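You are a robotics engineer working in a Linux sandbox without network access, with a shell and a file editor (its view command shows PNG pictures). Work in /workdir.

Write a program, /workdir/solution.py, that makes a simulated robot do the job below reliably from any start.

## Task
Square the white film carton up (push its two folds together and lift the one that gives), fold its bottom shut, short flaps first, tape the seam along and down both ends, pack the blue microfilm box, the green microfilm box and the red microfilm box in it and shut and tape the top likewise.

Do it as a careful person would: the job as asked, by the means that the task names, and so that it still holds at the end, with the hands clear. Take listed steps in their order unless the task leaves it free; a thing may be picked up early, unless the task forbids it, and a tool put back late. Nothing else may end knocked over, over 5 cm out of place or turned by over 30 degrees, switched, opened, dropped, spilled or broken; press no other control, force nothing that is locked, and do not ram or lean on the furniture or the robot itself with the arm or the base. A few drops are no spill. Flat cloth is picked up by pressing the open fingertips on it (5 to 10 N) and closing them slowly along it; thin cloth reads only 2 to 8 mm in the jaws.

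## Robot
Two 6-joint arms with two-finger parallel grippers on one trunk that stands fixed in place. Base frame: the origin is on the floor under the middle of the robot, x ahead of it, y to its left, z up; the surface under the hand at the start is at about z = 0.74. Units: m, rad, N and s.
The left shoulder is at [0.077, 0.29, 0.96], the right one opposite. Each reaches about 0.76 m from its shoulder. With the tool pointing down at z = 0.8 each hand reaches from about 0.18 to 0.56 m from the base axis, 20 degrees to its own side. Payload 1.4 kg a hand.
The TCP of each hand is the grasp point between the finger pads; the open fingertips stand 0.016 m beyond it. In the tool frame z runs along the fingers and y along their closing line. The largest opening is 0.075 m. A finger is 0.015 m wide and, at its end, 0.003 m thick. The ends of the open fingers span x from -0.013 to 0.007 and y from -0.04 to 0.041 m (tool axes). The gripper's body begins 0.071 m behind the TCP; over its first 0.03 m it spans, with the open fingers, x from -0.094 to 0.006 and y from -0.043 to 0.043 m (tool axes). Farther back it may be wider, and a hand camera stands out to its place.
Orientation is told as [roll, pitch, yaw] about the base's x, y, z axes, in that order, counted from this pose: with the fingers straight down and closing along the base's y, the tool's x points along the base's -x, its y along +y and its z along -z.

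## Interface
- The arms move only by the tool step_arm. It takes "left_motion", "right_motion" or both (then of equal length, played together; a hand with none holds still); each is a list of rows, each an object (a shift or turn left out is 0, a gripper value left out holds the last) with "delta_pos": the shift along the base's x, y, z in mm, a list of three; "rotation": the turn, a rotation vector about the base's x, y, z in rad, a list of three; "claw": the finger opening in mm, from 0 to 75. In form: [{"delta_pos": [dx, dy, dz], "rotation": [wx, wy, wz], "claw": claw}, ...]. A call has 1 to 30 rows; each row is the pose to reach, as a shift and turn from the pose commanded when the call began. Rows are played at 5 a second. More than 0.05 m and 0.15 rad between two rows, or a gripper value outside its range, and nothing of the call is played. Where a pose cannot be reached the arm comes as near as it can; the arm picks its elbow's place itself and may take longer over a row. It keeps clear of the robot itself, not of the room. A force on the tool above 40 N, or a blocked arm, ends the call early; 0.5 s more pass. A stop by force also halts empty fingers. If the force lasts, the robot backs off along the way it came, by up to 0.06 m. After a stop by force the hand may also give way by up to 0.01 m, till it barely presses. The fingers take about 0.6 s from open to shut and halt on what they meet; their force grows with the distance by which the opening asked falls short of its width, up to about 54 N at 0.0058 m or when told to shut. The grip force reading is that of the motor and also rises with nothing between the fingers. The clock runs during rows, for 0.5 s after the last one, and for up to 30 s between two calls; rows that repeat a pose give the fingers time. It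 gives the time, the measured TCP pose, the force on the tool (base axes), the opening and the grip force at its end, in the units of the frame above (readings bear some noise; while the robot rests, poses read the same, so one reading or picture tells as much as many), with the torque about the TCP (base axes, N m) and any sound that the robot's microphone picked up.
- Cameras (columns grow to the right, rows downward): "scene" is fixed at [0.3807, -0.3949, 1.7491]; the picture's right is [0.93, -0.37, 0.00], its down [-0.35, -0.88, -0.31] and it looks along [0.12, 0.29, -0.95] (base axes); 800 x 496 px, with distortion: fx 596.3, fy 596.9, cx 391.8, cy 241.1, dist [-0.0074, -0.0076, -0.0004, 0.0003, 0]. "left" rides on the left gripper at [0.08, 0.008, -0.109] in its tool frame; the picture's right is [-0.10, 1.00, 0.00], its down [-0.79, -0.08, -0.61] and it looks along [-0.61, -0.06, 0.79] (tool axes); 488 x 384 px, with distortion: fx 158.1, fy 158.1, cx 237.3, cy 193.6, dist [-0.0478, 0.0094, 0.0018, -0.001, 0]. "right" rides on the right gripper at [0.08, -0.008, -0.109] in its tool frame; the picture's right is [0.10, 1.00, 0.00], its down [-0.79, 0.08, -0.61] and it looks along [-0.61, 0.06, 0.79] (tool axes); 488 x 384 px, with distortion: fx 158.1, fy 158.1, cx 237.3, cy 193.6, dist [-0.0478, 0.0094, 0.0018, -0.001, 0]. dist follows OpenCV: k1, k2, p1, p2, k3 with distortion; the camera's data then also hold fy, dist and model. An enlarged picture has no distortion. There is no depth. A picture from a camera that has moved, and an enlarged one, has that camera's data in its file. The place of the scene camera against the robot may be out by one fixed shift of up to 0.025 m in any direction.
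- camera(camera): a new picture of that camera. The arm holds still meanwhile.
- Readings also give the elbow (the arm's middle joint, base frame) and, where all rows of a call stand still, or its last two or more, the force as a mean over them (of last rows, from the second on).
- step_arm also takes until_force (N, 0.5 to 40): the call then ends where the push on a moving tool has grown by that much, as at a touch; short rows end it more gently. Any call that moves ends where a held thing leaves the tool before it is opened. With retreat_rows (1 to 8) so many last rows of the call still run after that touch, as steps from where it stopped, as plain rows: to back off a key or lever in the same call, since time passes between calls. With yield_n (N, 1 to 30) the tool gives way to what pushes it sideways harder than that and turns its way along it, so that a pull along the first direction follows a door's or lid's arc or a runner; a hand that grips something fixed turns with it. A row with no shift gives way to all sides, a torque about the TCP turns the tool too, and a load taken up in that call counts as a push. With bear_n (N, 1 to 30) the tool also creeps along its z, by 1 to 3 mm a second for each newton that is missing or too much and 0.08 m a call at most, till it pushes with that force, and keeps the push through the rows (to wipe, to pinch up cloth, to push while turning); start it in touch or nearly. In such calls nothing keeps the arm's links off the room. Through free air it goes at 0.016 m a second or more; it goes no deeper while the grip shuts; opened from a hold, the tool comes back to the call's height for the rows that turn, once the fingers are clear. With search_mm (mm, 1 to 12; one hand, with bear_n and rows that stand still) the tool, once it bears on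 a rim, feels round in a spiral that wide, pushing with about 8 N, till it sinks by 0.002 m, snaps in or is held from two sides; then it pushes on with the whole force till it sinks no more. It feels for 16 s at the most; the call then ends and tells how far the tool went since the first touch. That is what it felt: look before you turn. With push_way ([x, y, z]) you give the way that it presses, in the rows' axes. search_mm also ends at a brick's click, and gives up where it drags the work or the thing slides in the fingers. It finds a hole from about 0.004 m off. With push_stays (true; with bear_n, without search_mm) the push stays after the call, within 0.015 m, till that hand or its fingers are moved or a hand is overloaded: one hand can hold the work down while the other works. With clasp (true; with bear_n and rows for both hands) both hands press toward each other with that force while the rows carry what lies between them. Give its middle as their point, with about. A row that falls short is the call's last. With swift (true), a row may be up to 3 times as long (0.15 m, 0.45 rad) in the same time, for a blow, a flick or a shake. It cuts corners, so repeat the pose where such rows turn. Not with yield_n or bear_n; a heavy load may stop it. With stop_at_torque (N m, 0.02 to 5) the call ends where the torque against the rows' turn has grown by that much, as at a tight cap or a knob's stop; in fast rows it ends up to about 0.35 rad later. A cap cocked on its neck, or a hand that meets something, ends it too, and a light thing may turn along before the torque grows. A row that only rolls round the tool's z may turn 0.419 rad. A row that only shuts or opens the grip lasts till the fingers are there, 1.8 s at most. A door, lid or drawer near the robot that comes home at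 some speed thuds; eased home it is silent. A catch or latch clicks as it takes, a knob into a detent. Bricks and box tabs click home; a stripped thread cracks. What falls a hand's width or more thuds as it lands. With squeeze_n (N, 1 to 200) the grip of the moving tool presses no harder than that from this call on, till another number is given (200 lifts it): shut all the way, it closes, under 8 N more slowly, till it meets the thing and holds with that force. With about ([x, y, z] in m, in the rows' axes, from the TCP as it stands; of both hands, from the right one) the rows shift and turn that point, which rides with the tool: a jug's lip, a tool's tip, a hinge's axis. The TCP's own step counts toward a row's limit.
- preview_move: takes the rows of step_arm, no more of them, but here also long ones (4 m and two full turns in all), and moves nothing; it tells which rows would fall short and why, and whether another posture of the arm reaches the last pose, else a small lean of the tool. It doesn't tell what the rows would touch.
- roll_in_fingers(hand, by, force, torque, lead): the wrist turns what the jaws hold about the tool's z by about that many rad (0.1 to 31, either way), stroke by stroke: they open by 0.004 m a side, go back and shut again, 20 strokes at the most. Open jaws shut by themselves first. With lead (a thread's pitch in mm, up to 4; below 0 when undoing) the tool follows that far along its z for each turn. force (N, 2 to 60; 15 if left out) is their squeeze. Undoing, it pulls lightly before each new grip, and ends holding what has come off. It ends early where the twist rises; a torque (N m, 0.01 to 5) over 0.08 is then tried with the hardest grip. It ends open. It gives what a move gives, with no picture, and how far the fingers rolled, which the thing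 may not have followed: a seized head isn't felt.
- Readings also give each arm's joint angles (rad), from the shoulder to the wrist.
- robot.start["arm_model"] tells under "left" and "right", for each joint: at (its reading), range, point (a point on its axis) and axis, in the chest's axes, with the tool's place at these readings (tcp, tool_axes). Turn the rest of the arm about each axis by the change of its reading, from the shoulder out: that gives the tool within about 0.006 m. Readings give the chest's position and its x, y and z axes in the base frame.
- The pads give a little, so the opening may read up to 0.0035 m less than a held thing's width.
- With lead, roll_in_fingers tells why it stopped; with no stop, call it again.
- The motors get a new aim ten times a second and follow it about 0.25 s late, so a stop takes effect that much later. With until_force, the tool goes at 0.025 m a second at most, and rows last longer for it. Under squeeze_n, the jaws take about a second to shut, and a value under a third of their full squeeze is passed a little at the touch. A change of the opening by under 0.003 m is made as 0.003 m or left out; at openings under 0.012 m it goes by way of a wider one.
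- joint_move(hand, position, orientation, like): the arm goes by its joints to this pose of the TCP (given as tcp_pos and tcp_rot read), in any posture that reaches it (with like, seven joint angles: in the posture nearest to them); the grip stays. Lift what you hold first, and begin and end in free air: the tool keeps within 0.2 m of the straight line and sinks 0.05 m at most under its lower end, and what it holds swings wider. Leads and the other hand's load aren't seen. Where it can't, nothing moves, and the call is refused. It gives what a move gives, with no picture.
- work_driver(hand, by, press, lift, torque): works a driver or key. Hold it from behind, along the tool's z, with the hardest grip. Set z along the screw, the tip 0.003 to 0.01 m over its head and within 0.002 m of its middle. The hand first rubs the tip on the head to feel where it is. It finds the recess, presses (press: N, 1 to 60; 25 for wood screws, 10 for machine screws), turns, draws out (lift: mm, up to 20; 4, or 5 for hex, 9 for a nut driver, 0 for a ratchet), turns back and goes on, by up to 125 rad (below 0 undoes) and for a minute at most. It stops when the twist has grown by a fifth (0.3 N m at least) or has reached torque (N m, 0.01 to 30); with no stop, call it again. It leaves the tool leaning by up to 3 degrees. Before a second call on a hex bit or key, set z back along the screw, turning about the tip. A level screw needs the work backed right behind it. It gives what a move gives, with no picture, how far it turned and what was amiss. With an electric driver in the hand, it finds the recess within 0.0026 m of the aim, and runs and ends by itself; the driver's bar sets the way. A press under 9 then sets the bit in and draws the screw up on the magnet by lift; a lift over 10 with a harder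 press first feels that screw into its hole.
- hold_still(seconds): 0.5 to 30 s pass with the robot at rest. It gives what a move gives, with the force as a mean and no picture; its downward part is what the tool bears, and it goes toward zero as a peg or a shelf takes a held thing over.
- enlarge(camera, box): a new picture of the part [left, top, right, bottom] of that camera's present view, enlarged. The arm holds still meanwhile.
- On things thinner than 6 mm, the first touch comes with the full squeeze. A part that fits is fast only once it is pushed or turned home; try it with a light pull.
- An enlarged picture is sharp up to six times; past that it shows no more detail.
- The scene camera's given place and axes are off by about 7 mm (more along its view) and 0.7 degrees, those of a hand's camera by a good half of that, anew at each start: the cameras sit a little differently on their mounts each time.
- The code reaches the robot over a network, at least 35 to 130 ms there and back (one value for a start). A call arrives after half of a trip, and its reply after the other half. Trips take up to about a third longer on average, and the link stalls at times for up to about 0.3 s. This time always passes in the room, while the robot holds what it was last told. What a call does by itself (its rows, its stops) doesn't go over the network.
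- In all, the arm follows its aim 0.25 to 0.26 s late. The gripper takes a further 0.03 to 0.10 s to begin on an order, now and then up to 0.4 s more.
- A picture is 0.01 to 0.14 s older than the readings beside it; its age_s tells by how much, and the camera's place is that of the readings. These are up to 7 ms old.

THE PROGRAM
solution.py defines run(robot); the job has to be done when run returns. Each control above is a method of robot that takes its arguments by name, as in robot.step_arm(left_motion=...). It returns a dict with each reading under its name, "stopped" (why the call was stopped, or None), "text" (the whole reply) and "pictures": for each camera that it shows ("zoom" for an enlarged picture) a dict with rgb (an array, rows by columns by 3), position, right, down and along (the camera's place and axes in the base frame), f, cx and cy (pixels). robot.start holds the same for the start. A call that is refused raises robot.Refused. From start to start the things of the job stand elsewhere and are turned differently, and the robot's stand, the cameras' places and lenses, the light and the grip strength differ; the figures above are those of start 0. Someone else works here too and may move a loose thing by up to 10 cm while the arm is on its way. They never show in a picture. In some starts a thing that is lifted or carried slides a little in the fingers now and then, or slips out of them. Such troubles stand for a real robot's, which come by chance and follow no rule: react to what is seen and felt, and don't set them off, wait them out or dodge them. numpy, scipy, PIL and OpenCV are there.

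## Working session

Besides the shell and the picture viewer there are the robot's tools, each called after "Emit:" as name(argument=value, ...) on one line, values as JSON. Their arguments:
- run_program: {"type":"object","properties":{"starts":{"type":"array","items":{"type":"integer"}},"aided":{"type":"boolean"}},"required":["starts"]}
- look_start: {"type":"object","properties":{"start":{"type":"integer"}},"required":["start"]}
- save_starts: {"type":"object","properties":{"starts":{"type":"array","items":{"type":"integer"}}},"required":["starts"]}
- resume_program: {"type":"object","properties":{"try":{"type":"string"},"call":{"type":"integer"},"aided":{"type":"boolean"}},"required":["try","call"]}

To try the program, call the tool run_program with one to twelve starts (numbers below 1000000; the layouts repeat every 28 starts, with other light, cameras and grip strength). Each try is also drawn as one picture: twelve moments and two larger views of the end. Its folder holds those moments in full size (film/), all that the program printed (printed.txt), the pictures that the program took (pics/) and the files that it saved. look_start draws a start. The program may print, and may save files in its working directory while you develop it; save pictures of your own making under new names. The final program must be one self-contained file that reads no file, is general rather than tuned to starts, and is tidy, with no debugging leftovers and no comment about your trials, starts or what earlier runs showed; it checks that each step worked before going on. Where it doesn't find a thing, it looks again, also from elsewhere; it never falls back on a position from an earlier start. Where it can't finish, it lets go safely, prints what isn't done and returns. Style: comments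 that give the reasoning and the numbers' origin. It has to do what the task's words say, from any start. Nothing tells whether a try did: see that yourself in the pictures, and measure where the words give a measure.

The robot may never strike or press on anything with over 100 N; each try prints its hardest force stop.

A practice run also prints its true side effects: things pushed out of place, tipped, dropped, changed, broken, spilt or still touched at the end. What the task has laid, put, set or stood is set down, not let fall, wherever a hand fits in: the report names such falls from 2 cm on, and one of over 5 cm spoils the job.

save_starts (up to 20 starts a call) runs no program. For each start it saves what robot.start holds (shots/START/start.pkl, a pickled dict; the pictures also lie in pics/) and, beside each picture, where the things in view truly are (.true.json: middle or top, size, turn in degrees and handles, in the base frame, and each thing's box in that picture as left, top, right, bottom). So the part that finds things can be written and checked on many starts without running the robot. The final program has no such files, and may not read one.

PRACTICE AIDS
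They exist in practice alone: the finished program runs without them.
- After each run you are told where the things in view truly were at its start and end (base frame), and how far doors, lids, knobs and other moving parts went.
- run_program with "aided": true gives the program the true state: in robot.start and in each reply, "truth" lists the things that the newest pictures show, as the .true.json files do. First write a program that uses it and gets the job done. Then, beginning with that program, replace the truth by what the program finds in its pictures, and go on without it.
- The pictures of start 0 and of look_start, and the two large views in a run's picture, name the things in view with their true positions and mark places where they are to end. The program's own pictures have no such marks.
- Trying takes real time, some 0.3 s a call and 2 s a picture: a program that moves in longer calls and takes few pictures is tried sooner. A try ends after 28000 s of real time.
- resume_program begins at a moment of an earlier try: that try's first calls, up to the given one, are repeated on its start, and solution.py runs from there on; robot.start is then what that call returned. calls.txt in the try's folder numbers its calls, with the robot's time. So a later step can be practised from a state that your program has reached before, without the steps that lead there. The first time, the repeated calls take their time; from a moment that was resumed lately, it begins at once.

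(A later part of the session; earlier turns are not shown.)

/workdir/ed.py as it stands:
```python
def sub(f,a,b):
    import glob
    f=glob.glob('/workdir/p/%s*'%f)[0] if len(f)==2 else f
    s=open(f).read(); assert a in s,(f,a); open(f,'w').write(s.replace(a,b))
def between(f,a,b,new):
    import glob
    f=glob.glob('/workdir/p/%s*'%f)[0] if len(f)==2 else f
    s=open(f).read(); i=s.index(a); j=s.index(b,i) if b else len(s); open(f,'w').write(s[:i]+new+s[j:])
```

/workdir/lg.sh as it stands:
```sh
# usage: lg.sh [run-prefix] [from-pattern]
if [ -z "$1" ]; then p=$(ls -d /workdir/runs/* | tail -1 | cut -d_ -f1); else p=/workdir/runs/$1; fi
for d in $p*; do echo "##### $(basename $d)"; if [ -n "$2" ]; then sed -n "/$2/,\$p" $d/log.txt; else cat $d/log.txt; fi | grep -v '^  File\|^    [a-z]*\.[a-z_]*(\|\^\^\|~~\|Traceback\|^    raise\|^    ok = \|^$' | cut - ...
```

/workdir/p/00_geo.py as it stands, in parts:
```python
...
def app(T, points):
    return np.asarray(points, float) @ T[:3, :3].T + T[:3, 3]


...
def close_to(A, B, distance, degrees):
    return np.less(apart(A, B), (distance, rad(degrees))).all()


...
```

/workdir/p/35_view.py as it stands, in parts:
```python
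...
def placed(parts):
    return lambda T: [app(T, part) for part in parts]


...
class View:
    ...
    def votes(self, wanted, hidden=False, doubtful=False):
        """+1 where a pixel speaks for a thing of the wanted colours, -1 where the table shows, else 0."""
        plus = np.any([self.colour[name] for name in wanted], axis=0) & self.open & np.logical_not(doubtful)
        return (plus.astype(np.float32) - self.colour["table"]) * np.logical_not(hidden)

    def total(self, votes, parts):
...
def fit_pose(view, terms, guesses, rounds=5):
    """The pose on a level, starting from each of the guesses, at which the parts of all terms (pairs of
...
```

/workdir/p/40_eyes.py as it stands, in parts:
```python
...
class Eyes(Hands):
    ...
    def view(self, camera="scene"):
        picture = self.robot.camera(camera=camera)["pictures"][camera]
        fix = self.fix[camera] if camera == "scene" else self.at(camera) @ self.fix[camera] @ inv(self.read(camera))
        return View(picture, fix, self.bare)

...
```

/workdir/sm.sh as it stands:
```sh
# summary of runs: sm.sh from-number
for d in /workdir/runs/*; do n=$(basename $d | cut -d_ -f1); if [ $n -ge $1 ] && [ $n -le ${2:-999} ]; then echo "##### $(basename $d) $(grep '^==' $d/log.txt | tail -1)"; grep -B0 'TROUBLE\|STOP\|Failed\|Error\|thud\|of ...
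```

View /workdir/v/a.jpg

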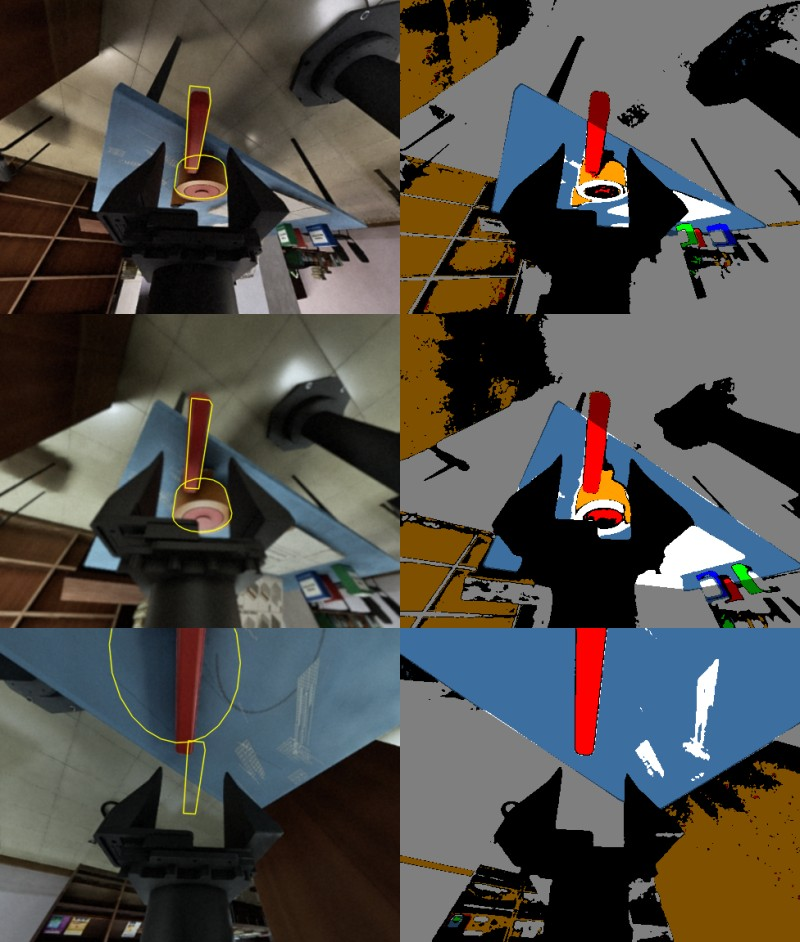

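```bash
cd /workdir && python3 - <<'E'
from ed import *
between('40','''        if not guesses or near is not None and near[2, 2]''','''        shares =''','''        votes = view.votes(colours, hidden)
        guesses.sort(key=lambda T: -view.total(votes, [app(T, head)]) - 2 * view.total(handle, [app(T, grip)]))
        if near is not None:
            guesses = [T for T in [near] + guesses if close_to(T, near, 0.2, 45) and T[2, 2] * side[2, 2] > 0]
        if not guesses:
            continue
        terms = [(votes, placed([app(side, head)])), (2 * handle, placed([app(side, grip)]))]
        T = fit_pose(view, terms, guesses[:12], 4) @ side
''')
E
sed -n 55,82p p/40_eyes.py
(NEAR=1 OMP_NUM_THREADS=1 python3 tg.py 088_start113 088_start102 088_start106 2>&1 | cut -c1-110 > /tmp/tg1.txt & Q=1 OMP_NUM_THREADS=1 timeout 560 python3 dry.py 0,1,2,3,7,9,19,22,25,27 > /tmp/dry1.txt 2>&1; wait); cat /tmp/tg1.txt; cut -c1-200 /tmp/dry1.txt | head -70
```

```text
def spot_gun(view, others, near=None):
    """The pose of the tape gun, or None. Its red handle may stick out over the table's edge. At the end of
    that shows the roll with its red hub or, if the gun is upside down, a grey plate."""
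    colour, hidden, grip = view.colour, view.cover(others), block(*HANDLE)
    handle = (colour["red"].astype(np.float32) - (colour["table"] | colour["white"] & ~view.open)) * ~hidden
    spots = [view.on_level(patch, TABLE + 0.04).mean(0)[:2] for patch in patches(grown(handle > 0, -1), 60)]
    spots = [p for p in spots if 0.05 < p[0] < 0.95 and -1.0 < p[1] < 0.5][:3]
    # A gun that is looked for must show as a whole. One that is known to be near may be seen from too close.
    (best, unseen), found = (0.45, 0.0) if near is None else (0.3, 0.4), None
    for side, head, colours in GUN_SIDES:
        guesses = [T @ side @ pose(-part) for p in spots for part in (ROLL, grip.mean(0))
                   for T in turned(*p, TABLE + GUN_HALF[2], 16, 2 * np.pi)]
        votes = view.votes(colours, hidden)
        guesses.sort(key=lambda T: -view.total(votes, [app(T, head)]) - 2 * view.total(handle, [app(T, grip)]))
        if near is not None:
            guesses = [T for T in [near] + guesses if close_to(T, near, 0.2, 45) and T[2, 2] * side[2, 2] > 0]
        if not guesses:
            continue
        terms = [(votes, placed([app(side, head)])), (2 * handle, placed([app(side, grip)]))]
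        T = fit_pose(view, terms, guesses[:12], 4) @ side
        shares = view.share(votes, app(T, head), unseen), view.share(handle, app(T, grip), unseen)
        log("      side", side[2, 2], np.round(shares, 2), xy_yaw(T))  #D
        if min(shares) > best:
            best, found = min(shares), T
    return found


def sight_gaps(eye, points, balls):
113 right 137 21.0 0 -> ([-3.0, 9.0], 1, 1) [[0.68, 0.93]] 0.1s
113 right 151 29.0 0 -> ([-2.0, 8.0], 1, 1) [[0.46, 0.93]] 0.1s
113 right 490 29.0 0 -> ([-8.0, 4.0], 2, 1) [[0.8, 0.85]] 0.1s
113 right 648 32.0 0 -> ([-6.0, 5.0], 2, 1) [[0.83, 0.84]] 0.1s
113 right 1130 34.0 0 -> ([-7.0, 4.0], 1, 1) [[0.78, 0.87]] 0.1s
102 right 147 10.0 0 -> ([-16.0, -5.0], 0, 1) [[0.81, 0.95]] 0.1s
102 right 160 31.0 0 -> ([-16.0, -4.0], -1, 1) [[0.79, 0.96]] 0.1s
102 right 1074 35.0 0 -> ([-9.0, -13.0], -3, 1) [[0.4, 0.79]] 0.1s
102 right 1085 35.0 0 -> ([-17.0, -4.0], 0, 1) [[0.78, 0.95]] 0.1s
102 right 1098 31.0 0 -> ([-16.0, -5.0], -1, 1) [[0.78, 0.95]] 0.1s
106 right 148 32.0 0 -> ([20.0, 7.0], 3, 1) [[0.56, 0.96]] 0.1s
106 right 163 28.0 0 -> ([18.0, 0.0], 4, 1) [[0.51, 0.93]] 0.1s
106 right 1255 32.0 0 -> ([21.0, 0.0], 0, 1) [[0.48, 0.94]] 0.1s
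0 4 standing it bottom up t=192 cpu=0.7 (3, 4) (21, 4) arms 173 {'l:carton': 10} 
0 5 folding the bottom shu t=319 cpu=2.5 (3, 4) (3, 4) arms 43 {'l:carton': -9, 'r:carton': -13} 
0 7 laying the carton on i t=513 cpu=1.0 (9, 5) (3, 4) arms 219 {'r:carton': -22, 'l:blue': 9} 
0 9 packing the boxes t=631 cpu=1.9 (3, 4) (99, None) arms 335 {'l:carton': -1} 
0 10 folding the top shut t=783 cpu=2.8 (3, 4) (3, 4) arms 43 {'l:carton': -5, 'r:carton': -13} 
1 3 squaring the carton t=147 cpu=1.3 (4, 4) (14, 4) arms 40 {'r:gun': 6} 
1 4 standing it bottom up t=177 cpu=0.9 (4, 4) (20, 4) arms 202 {'l:carton': -7} 
1 5 folding the bottom shu t=300 cpu=2.4 (4, 4) (4, 4) arms 42 {'l:carton': -9, 'r:carton': -13} 
1 7 laying the carton on i t=487 cpu=0.9 (4, 4) (9, 5) arms 214 {'r:carton': -22, 'l:blue': 9} 
1 8 standing it upright t=521 cpu=0.9 (4, 4) (15, 5) arms 347 {'l:carton': 0} 
1 9 packing the boxes t=607 cpu=1.7 (4, 4) (99, None) arms 356 {'l:carton': -1} 
1 10 folding the top shut t=748 cpu=2.4 (4, 4) (4, 4) arms 42 {'l:carton': -5, 'r:carton': -13} 
2 4 standing it bottom up t=202 cpu=0.7 (3, 4) (21, 4) arms 161 {'l:carton': 10} 
2 5 folding the bottom shu t=328 cpu=2.5 (3, 4) (4, 4) arms 42 {'l:carton': -9, 'r:carton': -13} 
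2 7 laying the carton on i t=516 cpu=0.8 (9, 5) (4, 4) arms 219 {'r:carton': -22, 'l:green': 9} 
2 9 packing the boxes t=635 cpu=1.9 (3, 4) (99, None) arms 326 {'l:carton': -1} 
2 10 folding the top shut t=787 cpu=2.9 (3, 4) (4, 4) arms 42 {'l:carton': -5, 'r:carton': -13} 
3 4 standing it bottom up t=204 cpu=0.7 (20, 4) (4, 4) arms 154 {'l:carton': 10} 
3 5 folding the bottom shu t=329 cpu=2.7 (12, 5) (4, 4) arms 42 {'l:carton': -9, 'r:carton': -13} 
3 7 laying the carton on i t=524 cpu=0.9 (9, 5) (4, 4) arms 219 {'r:carton': -22} 
3 9 packing the boxes t=637 cpu=2.1 (6, 4) (99, None) arms 338 {'l:carton': -1} 
3 10 folding the top shut t=783 cpu=2.7 (6, 4) (4, 4) arms 42 {'l:carton': -5, 'r:carton': -13} 
7 4 standing it bottom up t=191 cpu=0.7 (3, 4) (21, 4) arms 154 {'l:carton': 10} 
7 5 folding the bottom shu t=317 cpu=2.4 (3, 4) (3, 4) arms 43 {'l:carton': -9, 'r:carton': -13} 
7 7 laying the carton on i t=504 cpu=0.8 (3, 4) (9, 5) arms 219 {'r:carton': -22} 
7 9 packing the boxes t=623 cpu=1.9 (3, 4) (99, None) arms 318 {'l:carton': -1} 
7 10 folding the top shut t=773 cpu=2.6 (3, 4) (3, 4) arms 43 {'l:carton': -5, 'r:carton': -13} 
9 4 standing it bottom up t=187 cpu=0.9 (3, 4) (21, 4) arms 191 {'l:carton': 4} 
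9 5 folding the bottom shu t=310 cpu=2.2 (3, 4) (4, 4) arms 43 {'l:carton': -9, 'r:carton': -13} 
9 7 laying the carton on i t=498 cpu=0.9 (3, 4) (9, 5) arms 219 {'r:carton': -22, 'l:red': 9} 
9 9 packing the boxes t=617 cpu=1.8 (3, 4) (99, None) arms 341 {'l:carton': -1} 
9 10 folding the top shut t=767 cpu=2.6 (3, 4) (4, 4) arms 43 {'l:carton': -5, 'r:carton': -13} 
19 4 standing it bottom up t=202 cpu=0.8 (3, 4) (3, 4) arms 156 {'l:carton': 10} 
19 5 folding the bottom shu t=323 cpu=2.3 (4, 4) (3, 4) arms 43 {'l:carton': -9, 'r:carton': -13} 
19 7 laying the carton on i t=518 cpu=1.0 (9, 5) (3, 4) arms 220 {'r:carton': -22, 'l:green': 9} 
19 9 packing the boxes t=634 cpu=1.7 (5, 4) (99, None) arms 322 {'l:carton': -1} 
19 10 folding the top shut t=776 cpu=2.4 (3, 4) (3, 4) arms 43 {'l:carton': -5, 'r:carton': -13} 
22 4 standing it bottom up t=201 cpu=0.7 (3, 4) (21, 4) arms 155 {'l:carton': 10} 
22 5 folding the bottom shu t=321 cpu=2.3 (3, 4) (14, 4) arms 43 {'l:carton': -9, 'r:carton': -13} 
22 7 laying the carton on i t=516 cpu=0.9 (3, 4) (9, 5) arms 220 {'r:carton': -22} 
22 9 packing the boxes t=641 cpu=1.8 (3, 4) (99, None) arms 318 {'l:carton': -1} 
22 10 folding the top shut t=781 cpu=2.4 (3, 4) (22, 5) arms 43 {'l:carton': -5, 'r:carton': -13} 
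25 4 standing it bottom up t=208 cpu=0.7 (4, 4) (21, 4) arms 160 {'l:carton': 10} 
25 5 folding the bottom shu t=329 cpu=2.1 (4, 4) (3, 4) arms 42 {'l:carton': -9, 'r:carton': -13} 
25 7 laying the carton on i t=517 cpu=0.8 (4, 4) (9, 5) arms 219 {'r:carton': -22, 'l:red': 9} 
25 9 packing the boxes t=636 cpu=1.8 (4, 4) (99, None) arms 325 {'l:carton': -1} 
25 10 folding the top shut t=780 cpu=2.5 (4, 4) (3, 4) arms 42 {'l:carton': -5, 'r:carton': -13} 
27 4 standing it bottom up t=187 cpu=0.7 (3, 4) (21, 4) arms 166 {'l:carton': 10} 
27 5 folding the bottom shu t=319 cpu=2.6 (3, 4) (4, 4) arms 42 {'l:carton': -9, 'r:carton': -13} 
27 7 laying the carton on i t=501 cpu=0.7 (9, 5) (9, 5) arms 219 {'r:carton': -22, 'l:green': 9} 
27 9 packing the boxes t=623 cpu=1.9 (3, 4) (99, None) arms 330 {'l:carton': -1} 
27 10 folding the top shut t=779 cpu=2.8 (3, 4) (4, 4) arms 42 {'l:carton': -5, 'r:carton': -13} 
```

```bash
cd /workdir && rm -rf p_bak092 && cp -r p p_bak092 && OPT="{'retry':1,'true':1}" python3 mk.py
```

```text
(no output)
```

Emit:
run_program(starts=[107,108,109,110,111,112,115,116], aided=true)

```text
start 107: the program ran to its end; ended at 1170 s after 543 calls; force stops 0; side effects: none; picture: runs/092_start107/film.png
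truly, at the start (base frame, m): white film carton middle [0.436, -0.066, 0.742], turned -77.0 degrees; blue microfilm box middle [0.532, 0.347, 0.789], turned 80.0 degrees; white film carton inside top [0.385, -0.078, 0.828], turned -77.0 degrees; green microfilm box middle [0.469, 0.177, 0.789], turned -178.0 degrees; red microfilm box middle [0.662, 0.261, 0.789], turned -124.0 degrees; white film carton left bottom flap middle [0.333, -0.054, 0.749], turned to 0.0 degrees (shut 90.0, open 0.0); white film carton front bottom flap middle [0.338, -0.089, 0.742], turned to 0.0 degrees (shut 90.0, open 0.0); white film carton left wall middle [0.428, -0.032, 0.749], turned to 2.0 degrees (shut 90.0, open 0.0); white film carton back bottom flap middle [0.376, -0.254, 0.752], turned to 0.0 degrees (shut 90.0, open 0.0); white film carton back wall middle [0.474, -0.232, 0.752], turned to 178.0 degrees (shut 90.0, open 0.0); white film carton left top flap middle [0.523, -0.01, 0.749], turned to 0.0 degrees (shut 90.0, open 0.0); white film carton front top flap middle [0.535, -0.043, 0.742], turned to 0.0 degrees (shut 90.0, open 0.0); white film carton back top flap middle [0.573, -0.209, 0.752], turned to 0.0 degrees (shut 90.0, open 0.0)
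truly, at the end (base frame, m): white film carton middle [0.514, -0.163, 0.8], turned -87.0 degrees; red microfilm box middle [0.404, -0.108, 0.796], turned 2.0 degrees; white film carton right top flap middle [0.432, -0.245, 0.854], turned to 90.0 degrees (shut 90.0, open 0.0); white film carton right wall middle [0.434, -0.289, 0.8], turned to 90.9 degrees (shut 90.0, open 0.0); white film carton back top flap middle [0.383, -0.168, 0.858], turned to 90.3 degrees (shut 90.0, open 0.0); white film carton back wall middle [0.34, -0.171, 0.8], turned to 89.1 degrees (shut 90.0, open 0.0); white film carton front top flap middle [0.471, -0.166, 0.858], turned to 90.1 degrees (shut 90.0, open 0.0); red tape gun middle [0.541, -0.467, 0.769], turned 16.0 degrees; white film carton left top flap middle [0.422, -0.088, 0.854], turned to 90.0 degrees (shut 90.0, open 0.0); white film carton left wall middle [0.42, -0.045, 0.8], turned to 90.9 degrees (shut 90.0, open 0.0)
truly, parts that move: white film carton left bottom flap turns from 90 (shut) to 0 (open) degrees: 0 at the start, 0 to 102.5 on the way, 89.7 at the end; white film carton front bottom flap turns from 90 (shut) to 0 (open) degrees: 0 at the start, -1.5 to 90.3 on the way, 90 at the end; white film carton left wall turns from 90 (shut) to 0 (open) degrees: 2 at the start, 2 to 133.8 on the way, 90.9 at the end; white film carton back bottom flap turns from 90 (shut) to 0 (open) degrees: 0 at the start, -13.9 to 90.3 on the way, 90 at the end; white film carton back wall turns from 90 (shut) to 0 (open) degrees: 178 at the start, 46.2 to 178 on the way, 89.1 at the end; white film carton left top flap turns from 90 (shut) to 0 (open) degrees: 0 at the start, 0 to 95.1 on the way, 90 at the end; white film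 carton front top flap turns from 90 (shut) to 0 (open) degrees: 0 at the start, -14.6 to 90.3 on the way, 90.1 at the end; white film carton back top flap turns from 90 (shut) to 0 (open) degrees: 0 at the start, 0 to 90.3 on the way, 90.3 at the end
ok t=1170

start 108: the program ran to its end; ended at 134 s after 79 calls; force stops 0; side effects: none; picture: runs/092_start108/film.png
truly, at the start (base frame, m): white film carton middle [0.408, -0.156, 0.742], turned -94.0 degrees; blue microfilm box middle [0.303, 0.185, 0.789], turned 11.0 degrees; white film carton inside top [0.356, -0.152, 0.828], turned -94.0 degrees; green microfilm box middle [0.463, 0.15, 0.789], turned -100.0 degrees; red microfilm box middle [0.475, 0.054, 0.789], turned 5.0 degrees; white film carton left bottom flap middle [0.314, -0.113, 0.749], turned to 0.0 degrees (shut 90.0, open 0.0); white film carton front bottom flap middle [0.307, -0.148, 0.742], turned to 0.0 degrees (shut 90.0, open 0.0); white film carton left wall middle [0.411, -0.121, 0.749], turned to 2.0 degrees (shut 90.0, open 0.0); white film carton back bottom flap middle [0.294, -0.317, 0.752], turned to 0.0 degrees (shut 90.0, open 0.0); white film carton left top flap middle [0.508, -0.128, 0.749], turned to 0.0 degrees (shut 90.0, open 0.0); white film carton back wall middle [0.395, -0.325, 0.752], turned to 178.0 degrees (shut 90.0, open 0.0); white film carton front top flap middle [0.509, -0.164, 0.742], turned to 0.0 degrees (shut 90.0, open 0.0); white film carton back top flap middle [0.496, -0.333, 0.752], turned to 0.0 degrees (shut 90.0, open 0.0)
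truly, at the end (base frame, m): white film carton middle [0.408, -0.156, 0.742], turned -94.0 degrees; blue microfilm box middle [0.303, 0.185, 0.789], turned 11.0 degrees; white film carton inside top [0.356, -0.152, 0.828], turned -94.0 degrees; green microfilm box middle [0.463, 0.15, 0.789], turned -100.0 degrees; red microfilm box middle [0.475, 0.054, 0.789], turned 5.0 degrees; white film carton back bottom flap middle [0.294, -0.317, 0.752], turned to 0.0 degrees (shut 90.0, open 0.0); red tape gun middle [0.38, -0.552, 0.769], turned 14.0 degrees; white film carton back wall middle [0.395, -0.325, 0.752], turned to 178.0 degrees (shut 90.0, open 0.0); white film carton back top flap middle [0.496, -0.333, 0.752], turned to 0.0 degrees (shut 90.0, open 0.0); white film carton front bottom flap middle [0.307, -0.148, 0.742], turned to 0.0 degrees (shut 90.0, open 0.0)
truly, parts that move: white film carton left bottom flap turns from 90 (shut) to 0 (open) degrees: 0 at the start, 0 to 0 on the way, 0 at the end; white film carton front bottom flap turns from 90 (shut) to 0 (open) degrees: 0 at the start, 0 to 0 on the way, 0 at the end; white film carton left wall turns from 90 (shut) to 0 (open) degrees: 2 at the start, 2 to 2 on the way, 2 at the end; white film carton back bottom flap turns from 90 (shut) to 0 (open) degrees: 0 at the start, 0 to 0 on the way, 0 at the end; white film carton left top flap turns from 90 (shut) to 0 (open) degrees: 0 at the start, 0 to 0 on the way, 0 at the end; white film carton back wall turns from 90 (shut) to 0 (open) degrees: 178 at the start, 178 to 178 on the way, 178 at the end; white film carton front top flap turns from 90 (shut) to 0 (open) degrees: 0 at the start, 0 to 0 on the way, 0 at the end; white film carton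 back top flap turns from 90 (shut) to 0 (open) degrees: 0 at the start, 0 to 0 on the way, 0 at the end
FAIL 0 finding the things TypeError: unsupported operand type(s) for -: 'NoneType' and 'float'

start 109: the program ran to its end; ended at 1279 s after 571 calls; force stops 0; side effects: none; picture: runs/092_start109/film.png
truly, at the start (base frame, m): white film carton middle [0.483, -0.153, 0.742], turned -76.0 degrees; blue microfilm box middle [0.495, 0.072, 0.789], turned -171.0 degrees; white film carton inside top [0.433, -0.165, 0.828], turned -76.0 degrees; green microfilm box middle [0.48, 0.194, 0.789], turned 109.0 degrees; red microfilm box middle [0.694, 0.037, 0.789], turned -100.0 degrees; white film carton left bottom flap middle [0.38, -0.142, 0.749], turned to 0.0 degrees (shut 90.0, open 0.0); white film carton front bottom flap middle [0.385, -0.177, 0.742], turned to 0.0 degrees (shut 90.0, open 0.0); white film carton left wall middle [0.475, -0.119, 0.749], turned to 2.0 degrees (shut 90.0, open 0.0); white film carton back bottom flap middle [0.426, -0.342, 0.752], turned to 0.0 degrees (shut 90.0, open 0.0); white film carton back wall middle [0.524, -0.318, 0.752], turned to 178.0 degrees (shut 90.0, open 0.0); white film carton left top flap middle [0.569, -0.095, 0.749], turned to 0.0 degrees (shut 90.0, open 0.0); white film carton front top flap middle [0.582, -0.128, 0.742], turned to 0.0 degrees (shut 90.0, open 0.0); white film carton back top flap middle [0.622, -0.293, 0.752], turned to 0.0 degrees (shut 90.0, open 0.0)
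truly, at the end (base frame, m): white film carton middle [0.524, -0.157, 0.8], turned -87.0 degrees; red microfilm box middle [0.417, -0.101, 0.796], turned 2.0 degrees; white film carton right top flap middle [0.442, -0.241, 0.854], turned to 90.0 degrees (shut 90.0, open 0.0); white film carton right wall middle [0.444, -0.284, 0.8], turned to 90.0 degrees (shut 90.0, open 0.0); white film carton back top flap middle [0.393, -0.164, 0.858], turned to 90.3 degrees (shut 90.0, open 0.0); white film carton back wall middle [0.35, -0.167, 0.8], turned to 90.0 degrees (shut 90.0, open 0.0); white film carton front top flap middle [0.481, -0.159, 0.858], turned to 90.2 degrees (shut 90.0, open 0.0); white film carton left top flap middle [0.432, -0.083, 0.854], turned to 90.0 degrees (shut 90.0, open 0.0); red tape gun middle [0.612, -0.537, 0.769], turned 2.0 degrees; white film carton left wall middle [0.43, -0.04, 0.8], turned to 90.0 degrees (shut 90.0, open 0.0)
truly, parts that move: white film carton left bottom flap turns from 90 (shut) to 0 (open) degrees: 0 at the start, -0.1 to 102.3 on the way, 89.8 at the end; white film carton front bottom flap turns from 90 (shut) to 0 (open) degrees: 0 at the start, -0.9 to 90.3 on the way, 90 at the end; white film carton left wall turns from 90 (shut) to 0 (open) degrees: 2 at the start, 2 to 133.9 on the way, 90 at the end; white film carton back bottom flap turns from 90 (shut) to 0 (open) degrees: 0 at the start, -13.6 to 90.3 on the way, 90 at the end; white film carton back wall turns from 90 (shut) to 0 (open) degrees: 178 at the start, 46.1 to 178 on the way, 90 at the end; white film carton left top flap turns from 90 (shut) to 0 (open) degrees: 0 at the start, 0 to 95.2 on the way, 90 at the end; white film carton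 front top flap turns from 90 (shut) to 0 (open) degrees: 0 at the start, -14.7 to 90.3 on the way, 90.2 at the end; white film carton back top flap turns from 90 (shut) to 0 (open) degrees: 0 at the start, 0 to 90.3 on the way, 90.3 at the end
ok t=1279

start 110: the program ran to its end; ended at 1583 s after 780 calls; force stops 0; side effects: film carton front top is still touched; film tape gun is still touched; picture: runs/092_start110/film.png
truly, at the start (base frame, m): blue microfilm box middle [0.31, 0.171, 0.789], turned -170.0 degrees; white film carton inside top [0.412, -0.025, 0.828], turned -97.0 degrees; green microfilm box middle [0.457, 0.26, 0.789], turned -40.0 degrees; red microfilm box middle [0.501, 0.149, 0.789], turned 162.0 degrees; white film carton front bottom flap middle [0.363, -0.019, 0.742], turned to 0.0 degrees (shut 90.0, open 0.0); white film carton left bottom flap middle [0.372, 0.016, 0.749], turned to 0.0 degrees (shut 90.0, open 0.0); white film carton back bottom flap middle [0.341, -0.187, 0.752], turned to 0.0 degrees (shut 90.0, open 0.0); white film carton left wall middle [0.468, 0.003, 0.749], turned to 2.0 degrees (shut 90.0, open 0.0); white film carton back wall middle [0.442, -0.2, 0.752], turned to 178.0 degrees (shut 90.0, open 0.0); white film carton left top flap middle [0.565, -0.01, 0.749], turned to 0.0 degrees (shut 90.0, open 0.0); white film carton front top flap middle [0.564, -0.045, 0.742], turned to 0.0 degrees (shut 90.0, open 0.0); white film carton back top flap middle [0.542, -0.213, 0.752], turned to 0.0 degrees (shut 90.0, open 0.0)
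truly, at the end (base frame, m): white film carton middle [0.519, -0.125, 0.8], turned -78.0 degrees; blue microfilm box middle [0.436, -0.206, 0.796], turned 12.0 degrees; green microfilm box middle [0.417, -0.146, 0.792], turned 11.0 degrees; white film carton left top flap middle [0.417, -0.065, 0.854], turned to 90.0 degrees (shut 90.0, open 0.0); white film carton left wall middle [0.408, -0.023, 0.8], turned to 90.9 degrees (shut 90.0, open 0.0); red tape gun middle [0.457, -0.37, 0.963], turned 98.0 degrees; white film carton front top flap middle [0.477, -0.134, 0.858], turned to 90.3 degrees (shut 90.0, open 0.0); white film carton back top flap middle [0.351, -0.158, 0.901], turned to 3.1 degrees (shut 90.0, open 0.0); white film carton back wall middle [0.349, -0.159, 0.8], turned to 89.1 degrees (shut 90.0, open 0.0); white film carton right top flap middle [0.451, -0.218, 0.854], turned to 90.0 degrees (shut 90.0, open 0.0); white film carton right bottom flap middle [0.451, -0.218, 0.745], turned to 89.7 degrees (shut 90.0, open 0.0); white film carton right wall middle [0.46, -0.261, 0.8], turned to 90.9 degrees (shut 90.0, open 0.0); leaflet middle [0.733, -0.03, 0.873], turned -86.0 degrees
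truly, parts that move: white film carton front bottom flap turns from 90 (shut) to 0 (open) degrees: 0 at the start, -1 to 90.3 on the way, 90 at the end; white film carton left bottom flap turns from 90 (shut) to 0 (open) degrees: 0 at the start, 0 to 101.5 on the way, 89.7 at the end; white film carton back bottom flap turns from 90 (shut) to 0 (open) degrees: 0 at the start, -11.1 to 90.3 on the way, 90 at the end; white film carton left wall turns from 90 (shut) to 0 (open) degrees: 2 at the start, 2 to 134.1 on the way, 90.9 at the end; white film carton back wall turns from 90 (shut) to 0 (open) degrees: 178 at the start, 45.9 to 178 on the way, 89.1 at the end; white film carton left top flap turns from 90 (shut) to 0 (open) degrees: 0 at the start, 0 to 95.4 on the way, 90 at the end; white film carton front top flap turns from 90 (shut) to 0 (open) degrees: 0 at the start, -14.3 to 90.3 on the way, 90.3 at the end; white film carton back top flap turns from 90 (shut) to 0 (open) degrees: 0 at the start, -0.7 to 3.8 on the way, 3.1 at the end
Trouble with taping the top: the tape has not taken all along.
Trouble with taping the top: the tape has not taken all along.
Trouble with taping the top: the tape has not taken all along.
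Trouble with taping the top: the tape has not taken all along.

start 111: the program ran to its end; ended at 1157 s after 552 calls; force stops 0; side effects: none; picture: runs/092_start111/film.png
truly, at the start (base frame, m): white film carton middle [0.47, -0.134, 0.742], turned -98.0 degrees; blue microfilm box middle [0.436, 0.24, 0.789], turned 102.0 degrees; white film carton inside top [0.419, -0.126, 0.828], turned -98.0 degrees; green microfilm box middle [0.547, 0.079, 0.789], turned 19.0 degrees; red microfilm box middle [0.672, 0.229, 0.789], turned 69.0 degrees; white film carton left bottom flap middle [0.379, -0.085, 0.749], turned to 0.0 degrees (shut 90.0, open 0.0); white film carton front bottom flap middle [0.37, -0.12, 0.742], turned to 0.0 degrees (shut 90.0, open 0.0); white film carton left wall middle [0.475, -0.099, 0.749], turned to 2.0 degrees (shut 90.0, open 0.0); white film carton back bottom flap middle [0.346, -0.288, 0.752], turned to 0.0 degrees (shut 90.0, open 0.0); white film carton right bottom flap middle [0.345, -0.323, 0.745], turned to -0.0 degrees (shut 90.0, open 0.0); white film carton back wall middle [0.447, -0.302, 0.752], turned to 178.0 degrees (shut 90.0, open 0.0); white film carton left top flap middle [0.572, -0.112, 0.749], turned to 0.0 degrees (shut 90.0, open 0.0); white film carton right wall middle [0.442, -0.337, 0.745], turned to 2.0 degrees (shut 90.0, open 0.0); white film carton front top flap middle [0.571, -0.148, 0.742], turned to 0.0 degrees (shut 90.0, open 0.0)
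truly, at the end (base frame, m): white film carton middle [0.526, -0.163, 0.8], turned -86.0 degrees; red microfilm box middle [0.42, -0.103, 0.796], turned -178.0 degrees; white film carton right top flap middle [0.445, -0.246, 0.854], turned to 90.0 degrees (shut 90.0, open 0.0); white film carton right wall middle [0.447, -0.289, 0.8], turned to 90.8 degrees (shut 90.0, open 0.0); white film carton back top flap middle [0.395, -0.169, 0.858], turned to 90.3 degrees (shut 90.0, open 0.0); white film carton back wall middle [0.352, -0.172, 0.8], turned to 89.2 degrees (shut 90.0, open 0.0); red tape gun middle [0.482, -0.503, 0.769], turned 17.0 degrees; white film carton front top flap middle [0.483, -0.165, 0.858], turned to 90.1 degrees (shut 90.0, open 0.0); white film carton left top flap middle [0.433, -0.089, 0.854], turned to 90.0 degrees (shut 90.0, open 0.0); white film carton left wall middle [0.431, -0.046, 0.8], turned to 90.8 degrees (shut 90.0, open 0.0)
truly, parts that move: white film carton left bottom flap turns from 90 (shut) to 0 (open) degrees: 0 at the start, 0 to 100.5 on the way, 89.7 at the end; white film carton front bottom flap turns from 90 (shut) to 0 (open) degrees: 0 at the start, -1.1 to 90.3 on the way, 90.1 at the end; white film carton left wall turns from 90 (shut) to 0 (open) degrees: 2 at the start, 2 to 134.3 on the way, 90.8 at the end; white film carton back bottom flap turns from 90 (shut) to 0 (open) degrees: 0 at the start, -14.2 to 90.3 on the way, 90 at the end; white film carton right bottom flap turns from 90 (shut) to 0 (open) degrees: -0 at the start, -0 to 103.7 on the way, 89.9 at the end; white film carton back wall turns from 90 (shut) to 0 (open) degrees: 178 at the start, 45.7 to 178 on the way, 89.2 at the end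; white film carton left top flap turns from 90 (shut) to 0 (open) degrees: 0 at the start, -1.2 to 95.2 on the way, 90 at the end; white film carton right wall turns from 90 (shut) to 0 (open) degrees: 2 at the start, 2 to 91.7 on the way, 90.8 at the end
ok t=1157

start 112: the program ran to its end; ended at 1192 s after 554 calls; force stops 0; side effects: none; picture: runs/092_start112/film.png
truly, at the start (base frame, m): white film carton middle [0.483, -0.135, 0.742], turned -84.0 degrees; blue microfilm box middle [0.567, 0.081, 0.789], turned -43.0 degrees; white film carton inside top [0.431, -0.14, 0.828], turned -84.0 degrees; green microfilm box middle [0.513, 0.218, 0.789], turned -129.0 degrees; red microfilm box middle [0.404, 0.153, 0.789], turned 63.0 degrees; white film carton left bottom flap middle [0.382, -0.11, 0.749], turned to 0.0 degrees (shut 90.0, open 0.0); white film carton front bottom flap middle [0.382, -0.146, 0.742], turned to 0.0 degrees (shut 90.0, open 0.0); white film carton left wall middle [0.479, -0.1, 0.749], turned to 2.0 degrees (shut 90.0, open 0.0); white film carton back bottom flap middle [0.4, -0.314, 0.752], turned to 0.0 degrees (shut 90.0, open 0.0); white film carton back wall middle [0.5, -0.304, 0.752], turned to 178.0 degrees (shut 90.0, open 0.0); white film carton left top flap middle [0.576, -0.09, 0.749], turned to 0.0 degrees (shut 90.0, open 0.0); white film carton front top flap middle [0.583, -0.124, 0.742], turned to 0.0 degrees (shut 90.0, open 0.0); white film carton back top flap middle [0.601, -0.293, 0.752], turned to 0.0 degrees (shut 90.0, open 0.0)
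truly, at the end (base frame, m): white film carton middle [0.516, -0.163, 0.8], turned -88.0 degrees; red microfilm box middle [0.41, -0.106, 0.796], turned 180.0 degrees; white film carton right top flap middle [0.433, -0.243, 0.854], turned to 90.0 degrees (shut 90.0, open 0.0); white film carton right wall middle [0.434, -0.287, 0.8], turned to 90.8 degrees (shut 90.0, open 0.0); white film carton back top flap middle [0.386, -0.165, 0.858], turned to 90.3 degrees (shut 90.0, open 0.0); white film carton back wall middle [0.343, -0.167, 0.8], turned to 89.2 degrees (shut 90.0, open 0.0); white film carton front top flap middle [0.473, -0.164, 0.858], turned to 90.2 degrees (shut 90.0, open 0.0); red tape gun middle [0.487, -0.517, 0.769], turned 7.0 degrees; white film carton left top flap middle [0.426, -0.086, 0.854], turned to 90.0 degrees (shut 90.0, open 0.0); white film carton left wall middle [0.425, -0.043, 0.8], turned to 90.8 degrees (shut 90.0, open 0.0)
truly, parts that move: white film carton left bottom flap turns from 90 (shut) to 0 (open) degrees: 0 at the start, 0 to 98.6 on the way, 89.7 at the end; white film carton front bottom flap turns from 90 (shut) to 0 (open) degrees: 0 at the start, -1.7 to 90.3 on the way, 90 at the end; white film carton left wall turns from 90 (shut) to 0 (open) degrees: 2 at the start, 2 to 133.5 on the way, 90.8 at the end; white film carton back bottom flap turns from 90 (shut) to 0 (open) degrees: 0 at the start, -14.5 to 90.3 on the way, 90 at the end; white film carton back wall turns from 90 (shut) to 0 (open) degrees: 178 at the start, 46.5 to 178 on the way, 89.2 at the end; white film carton left top flap turns from 90 (shut) to 0 (open) degrees: 0 at the start, 0 to 94.1 on the way, 90 at the end; white film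 carton front top flap turns from 90 (shut) to 0 (open) degrees: 0 at the start, -14.5 to 90.3 on the way, 90.2 at the end; white film carton back top flap turns from 90 (shut) to 0 (open) degrees: 0 at the start, -0.7 to 90.3 on the way, 90.3 at the end
ok t=1192

start 115: the program ran to its end; ended at 1223 s after 561 calls; force stops 0; side effects: none; picture: runs/092_start115/film.png
truly, at the start (base frame, m): white film carton middle [0.366, -0.088, 0.742], turned -58.0 degrees; blue microfilm box middle [0.314, 0.274, 0.789], turned -16.0 degrees; white film carton inside top [0.322, -0.116, 0.828], turned -58.0 degrees; green microfilm box middle [0.409, 0.144, 0.789], turned -93.0 degrees; red microfilm box middle [0.557, 0.227, 0.789], turned 4.0 degrees; white film carton left bottom flap middle [0.265, -0.11, 0.749], turned to 0.0 degrees (shut 90.0, open 0.0); white film carton front bottom flap middle [0.28, -0.142, 0.742], turned to 0.0 degrees (shut 90.0, open 0.0); white film carton left wall middle [0.347, -0.058, 0.749], turned to 2.0 degrees (shut 90.0, open 0.0); white film carton left top flap middle [0.429, -0.006, 0.749], turned to 0.0 degrees (shut 90.0, open 0.0); white film carton front top flap middle [0.452, -0.033, 0.742], turned to 0.0 degrees (shut 90.0, open 0.0); white film carton back bottom flap middle [0.372, -0.285, 0.752], turned to 0.0 degrees (shut 90.0, open 0.0); white film carton back wall middle [0.457, -0.231, 0.752], turned to 178.0 degrees (shut 90.0, open 0.0); white film carton back top flap middle [0.543, -0.177, 0.752], turned to 0.0 degrees (shut 90.0, open 0.0)
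truly, at the end (base frame, m): white film carton middle [0.52, -0.154, 0.8], turned -86.0 degrees; red microfilm box middle [0.417, -0.1, 0.796], turned -178.0 degrees; white film carton right top flap middle [0.44, -0.237, 0.854], turned to 90.0 degrees (shut 90.0, open 0.0); white film carton right wall middle [0.442, -0.28, 0.8], turned to 91.1 degrees (shut 90.0, open 0.0); red tape gun middle [0.428, -0.473, 0.769], turned 19.0 degrees; white film carton back top flap middle [0.39, -0.16, 0.858], turned to 90.3 degrees (shut 90.0, open 0.0); white film carton back wall middle [0.347, -0.163, 0.8], turned to 88.9 degrees (shut 90.0, open 0.0); white film carton front top flap middle [0.477, -0.157, 0.858], turned to 90.2 degrees (shut 90.0, open 0.0); white film carton left top flap middle [0.427, -0.08, 0.854], turned to 90.0 degrees (shut 90.0, open 0.0); white film carton left wall middle [0.425, -0.037, 0.8], turned to 91.1 degrees (shut 90.0, open 0.0)
truly, parts that move: white film carton left bottom flap turns from 90 (shut) to 0 (open) degrees: 0 at the start, 0 to 99.8 on the way, 89.7 at the end; white film carton front bottom flap turns from 90 (shut) to 0 (open) degrees: 0 at the start, -1.5 to 90.3 on the way, 90 at the end; white film carton left wall turns from 90 (shut) to 0 (open) degrees: 2 at the start, 2 to 133.4 on the way, 91.1 at the end; white film carton left top flap turns from 90 (shut) to 0 (open) degrees: 0 at the start, -0.3 to 94.9 on the way, 90 at the end; white film carton front top flap turns from 90 (shut) to 0 (open) degrees: 0 at the start, -13.9 to 90.3 on the way, 90.2 at the end; white film carton back bottom flap turns from 90 (shut) to 0 (open) degrees: 0 at the start, -13.7 to 90.3 on the way, 90 at the end; white film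 carton back wall turns from 90 (shut) to 0 (open) degrees: 178 at the start, 46.6 to 178 on the way, 88.9 at the end; white film carton back top flap turns from 90 (shut) to 0 (open) degrees: 0 at the start, 0 to 90.3 on the way, 90.3 at the end
ok t=1223

start 116: the program ran to its end; ended at 1384 s after 678 calls; force stops 0; side effects: none; picture: runs/092_start116/film.png
truly, at the start (base frame, m): white film carton middle [0.31, -0.166, 0.742], turned -82.0 degrees; blue microfilm box middle [0.314, 0.071, 0.789], turned -4.0 degrees; white film carton inside top [0.258, -0.173, 0.828], turned -82.0 degrees; green microfilm box middle [0.444, 0.076, 0.789], turned -123.0 degrees; red microfilm box middle [0.437, 0.243, 0.789], turned -124.0 degrees; white film carton left wall middle [0.305, -0.131, 0.749], turned to 2.0 degrees (shut 90.0, open 0.0); white film carton left bottom flap middle [0.209, -0.144, 0.749], turned to 0.0 degrees (shut 90.0, open 0.0); white film carton front bottom flap middle [0.209, -0.18, 0.742], turned to 0.0 degrees (shut 90.0, open 0.0); white film carton left top flap middle [0.402, -0.118, 0.749], turned to 0.0 degrees (shut 90.0, open 0.0); white film carton front top flap middle [0.41, -0.152, 0.742], turned to 0.0 degrees (shut 90.0, open 0.0); white film carton back wall middle [0.333, -0.334, 0.752], turned to 178.0 degrees (shut 90.0, open 0.0); white film carton back bottom flap middle [0.232, -0.348, 0.752], turned to 0.0 degrees (shut 90.0, open 0.0); white film carton back top flap middle [0.433, -0.321, 0.752], turned to 0.0 degrees (shut 90.0, open 0.0)
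truly, at the end (base frame, m): white film carton middle [0.522, -0.158, 0.8], turned -86.0 degrees; red microfilm box middle [0.413, -0.102, 0.796], turned 3.0 degrees; white film carton right top flap middle [0.441, -0.242, 0.854], turned to 90.0 degrees (shut 90.0, open 0.0); white film carton right wall middle [0.443, -0.285, 0.8], turned to 90.2 degrees (shut 90.0, open 0.0); white film carton back top flap middle [0.392, -0.166, 0.858], turned to 90.3 degrees (shut 90.0, open 0.0); white film carton back wall middle [0.349, -0.169, 0.8], turned to 89.8 degrees (shut 90.0, open 0.0); red tape gun middle [0.399, -0.586, 0.769], turned -14.0 degrees; white film carton front top flap middle [0.479, -0.161, 0.858], turned to 90.2 degrees (shut 90.0, open 0.0); white film carton left top flap middle [0.43, -0.085, 0.854], turned to 90.0 degrees (shut 90.0, open 0.0); white film carton left wall middle [0.427, -0.042, 0.8], turned to 90.2 degrees (shut 90.0, open 0.0)
truly, parts that move: white film carton left wall turns from 90 (shut) to 0 (open) degrees: 2 at the start, 2 to 133.7 on the way, 90.2 at the end; white film carton left bottom flap turns from 90 (shut) to 0 (open) degrees: 0 at the start, 0 to 100.9 on the way, 89.7 at the end; white film carton front bottom flap turns from 90 (shut) to 0 (open) degrees: 0 at the start, -1.5 to 90.3 on the way, 90 at the end; white film carton left top flap turns from 90 (shut) to 0 (open) degrees: 0 at the start, -0.5 to 95.3 on the way, 90 at the end; white film carton front top flap turns from 90 (shut) to 0 (open) degrees: 0 at the start, -13.4 to 90.3 on the way, 90.2 at the end; white film carton back wall turns from 90 (shut) to 0 (open) degrees: 178 at the start, 46.3 to 178 on the way, 89.8 at the end; white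 film carton back bottom flap turns from 90 (shut) to 0 (open) degrees: 0 at the start, -13.8 to 90.3 on the way, 90 at the end; white film carton back top flap turns from 90 (shut) to 0 (open) degrees: 0 at the start, 0 to 90.3 on the way, 90.3 at the end
Trouble with taping the top: the tape has not taken all along.
ok t=1384
```

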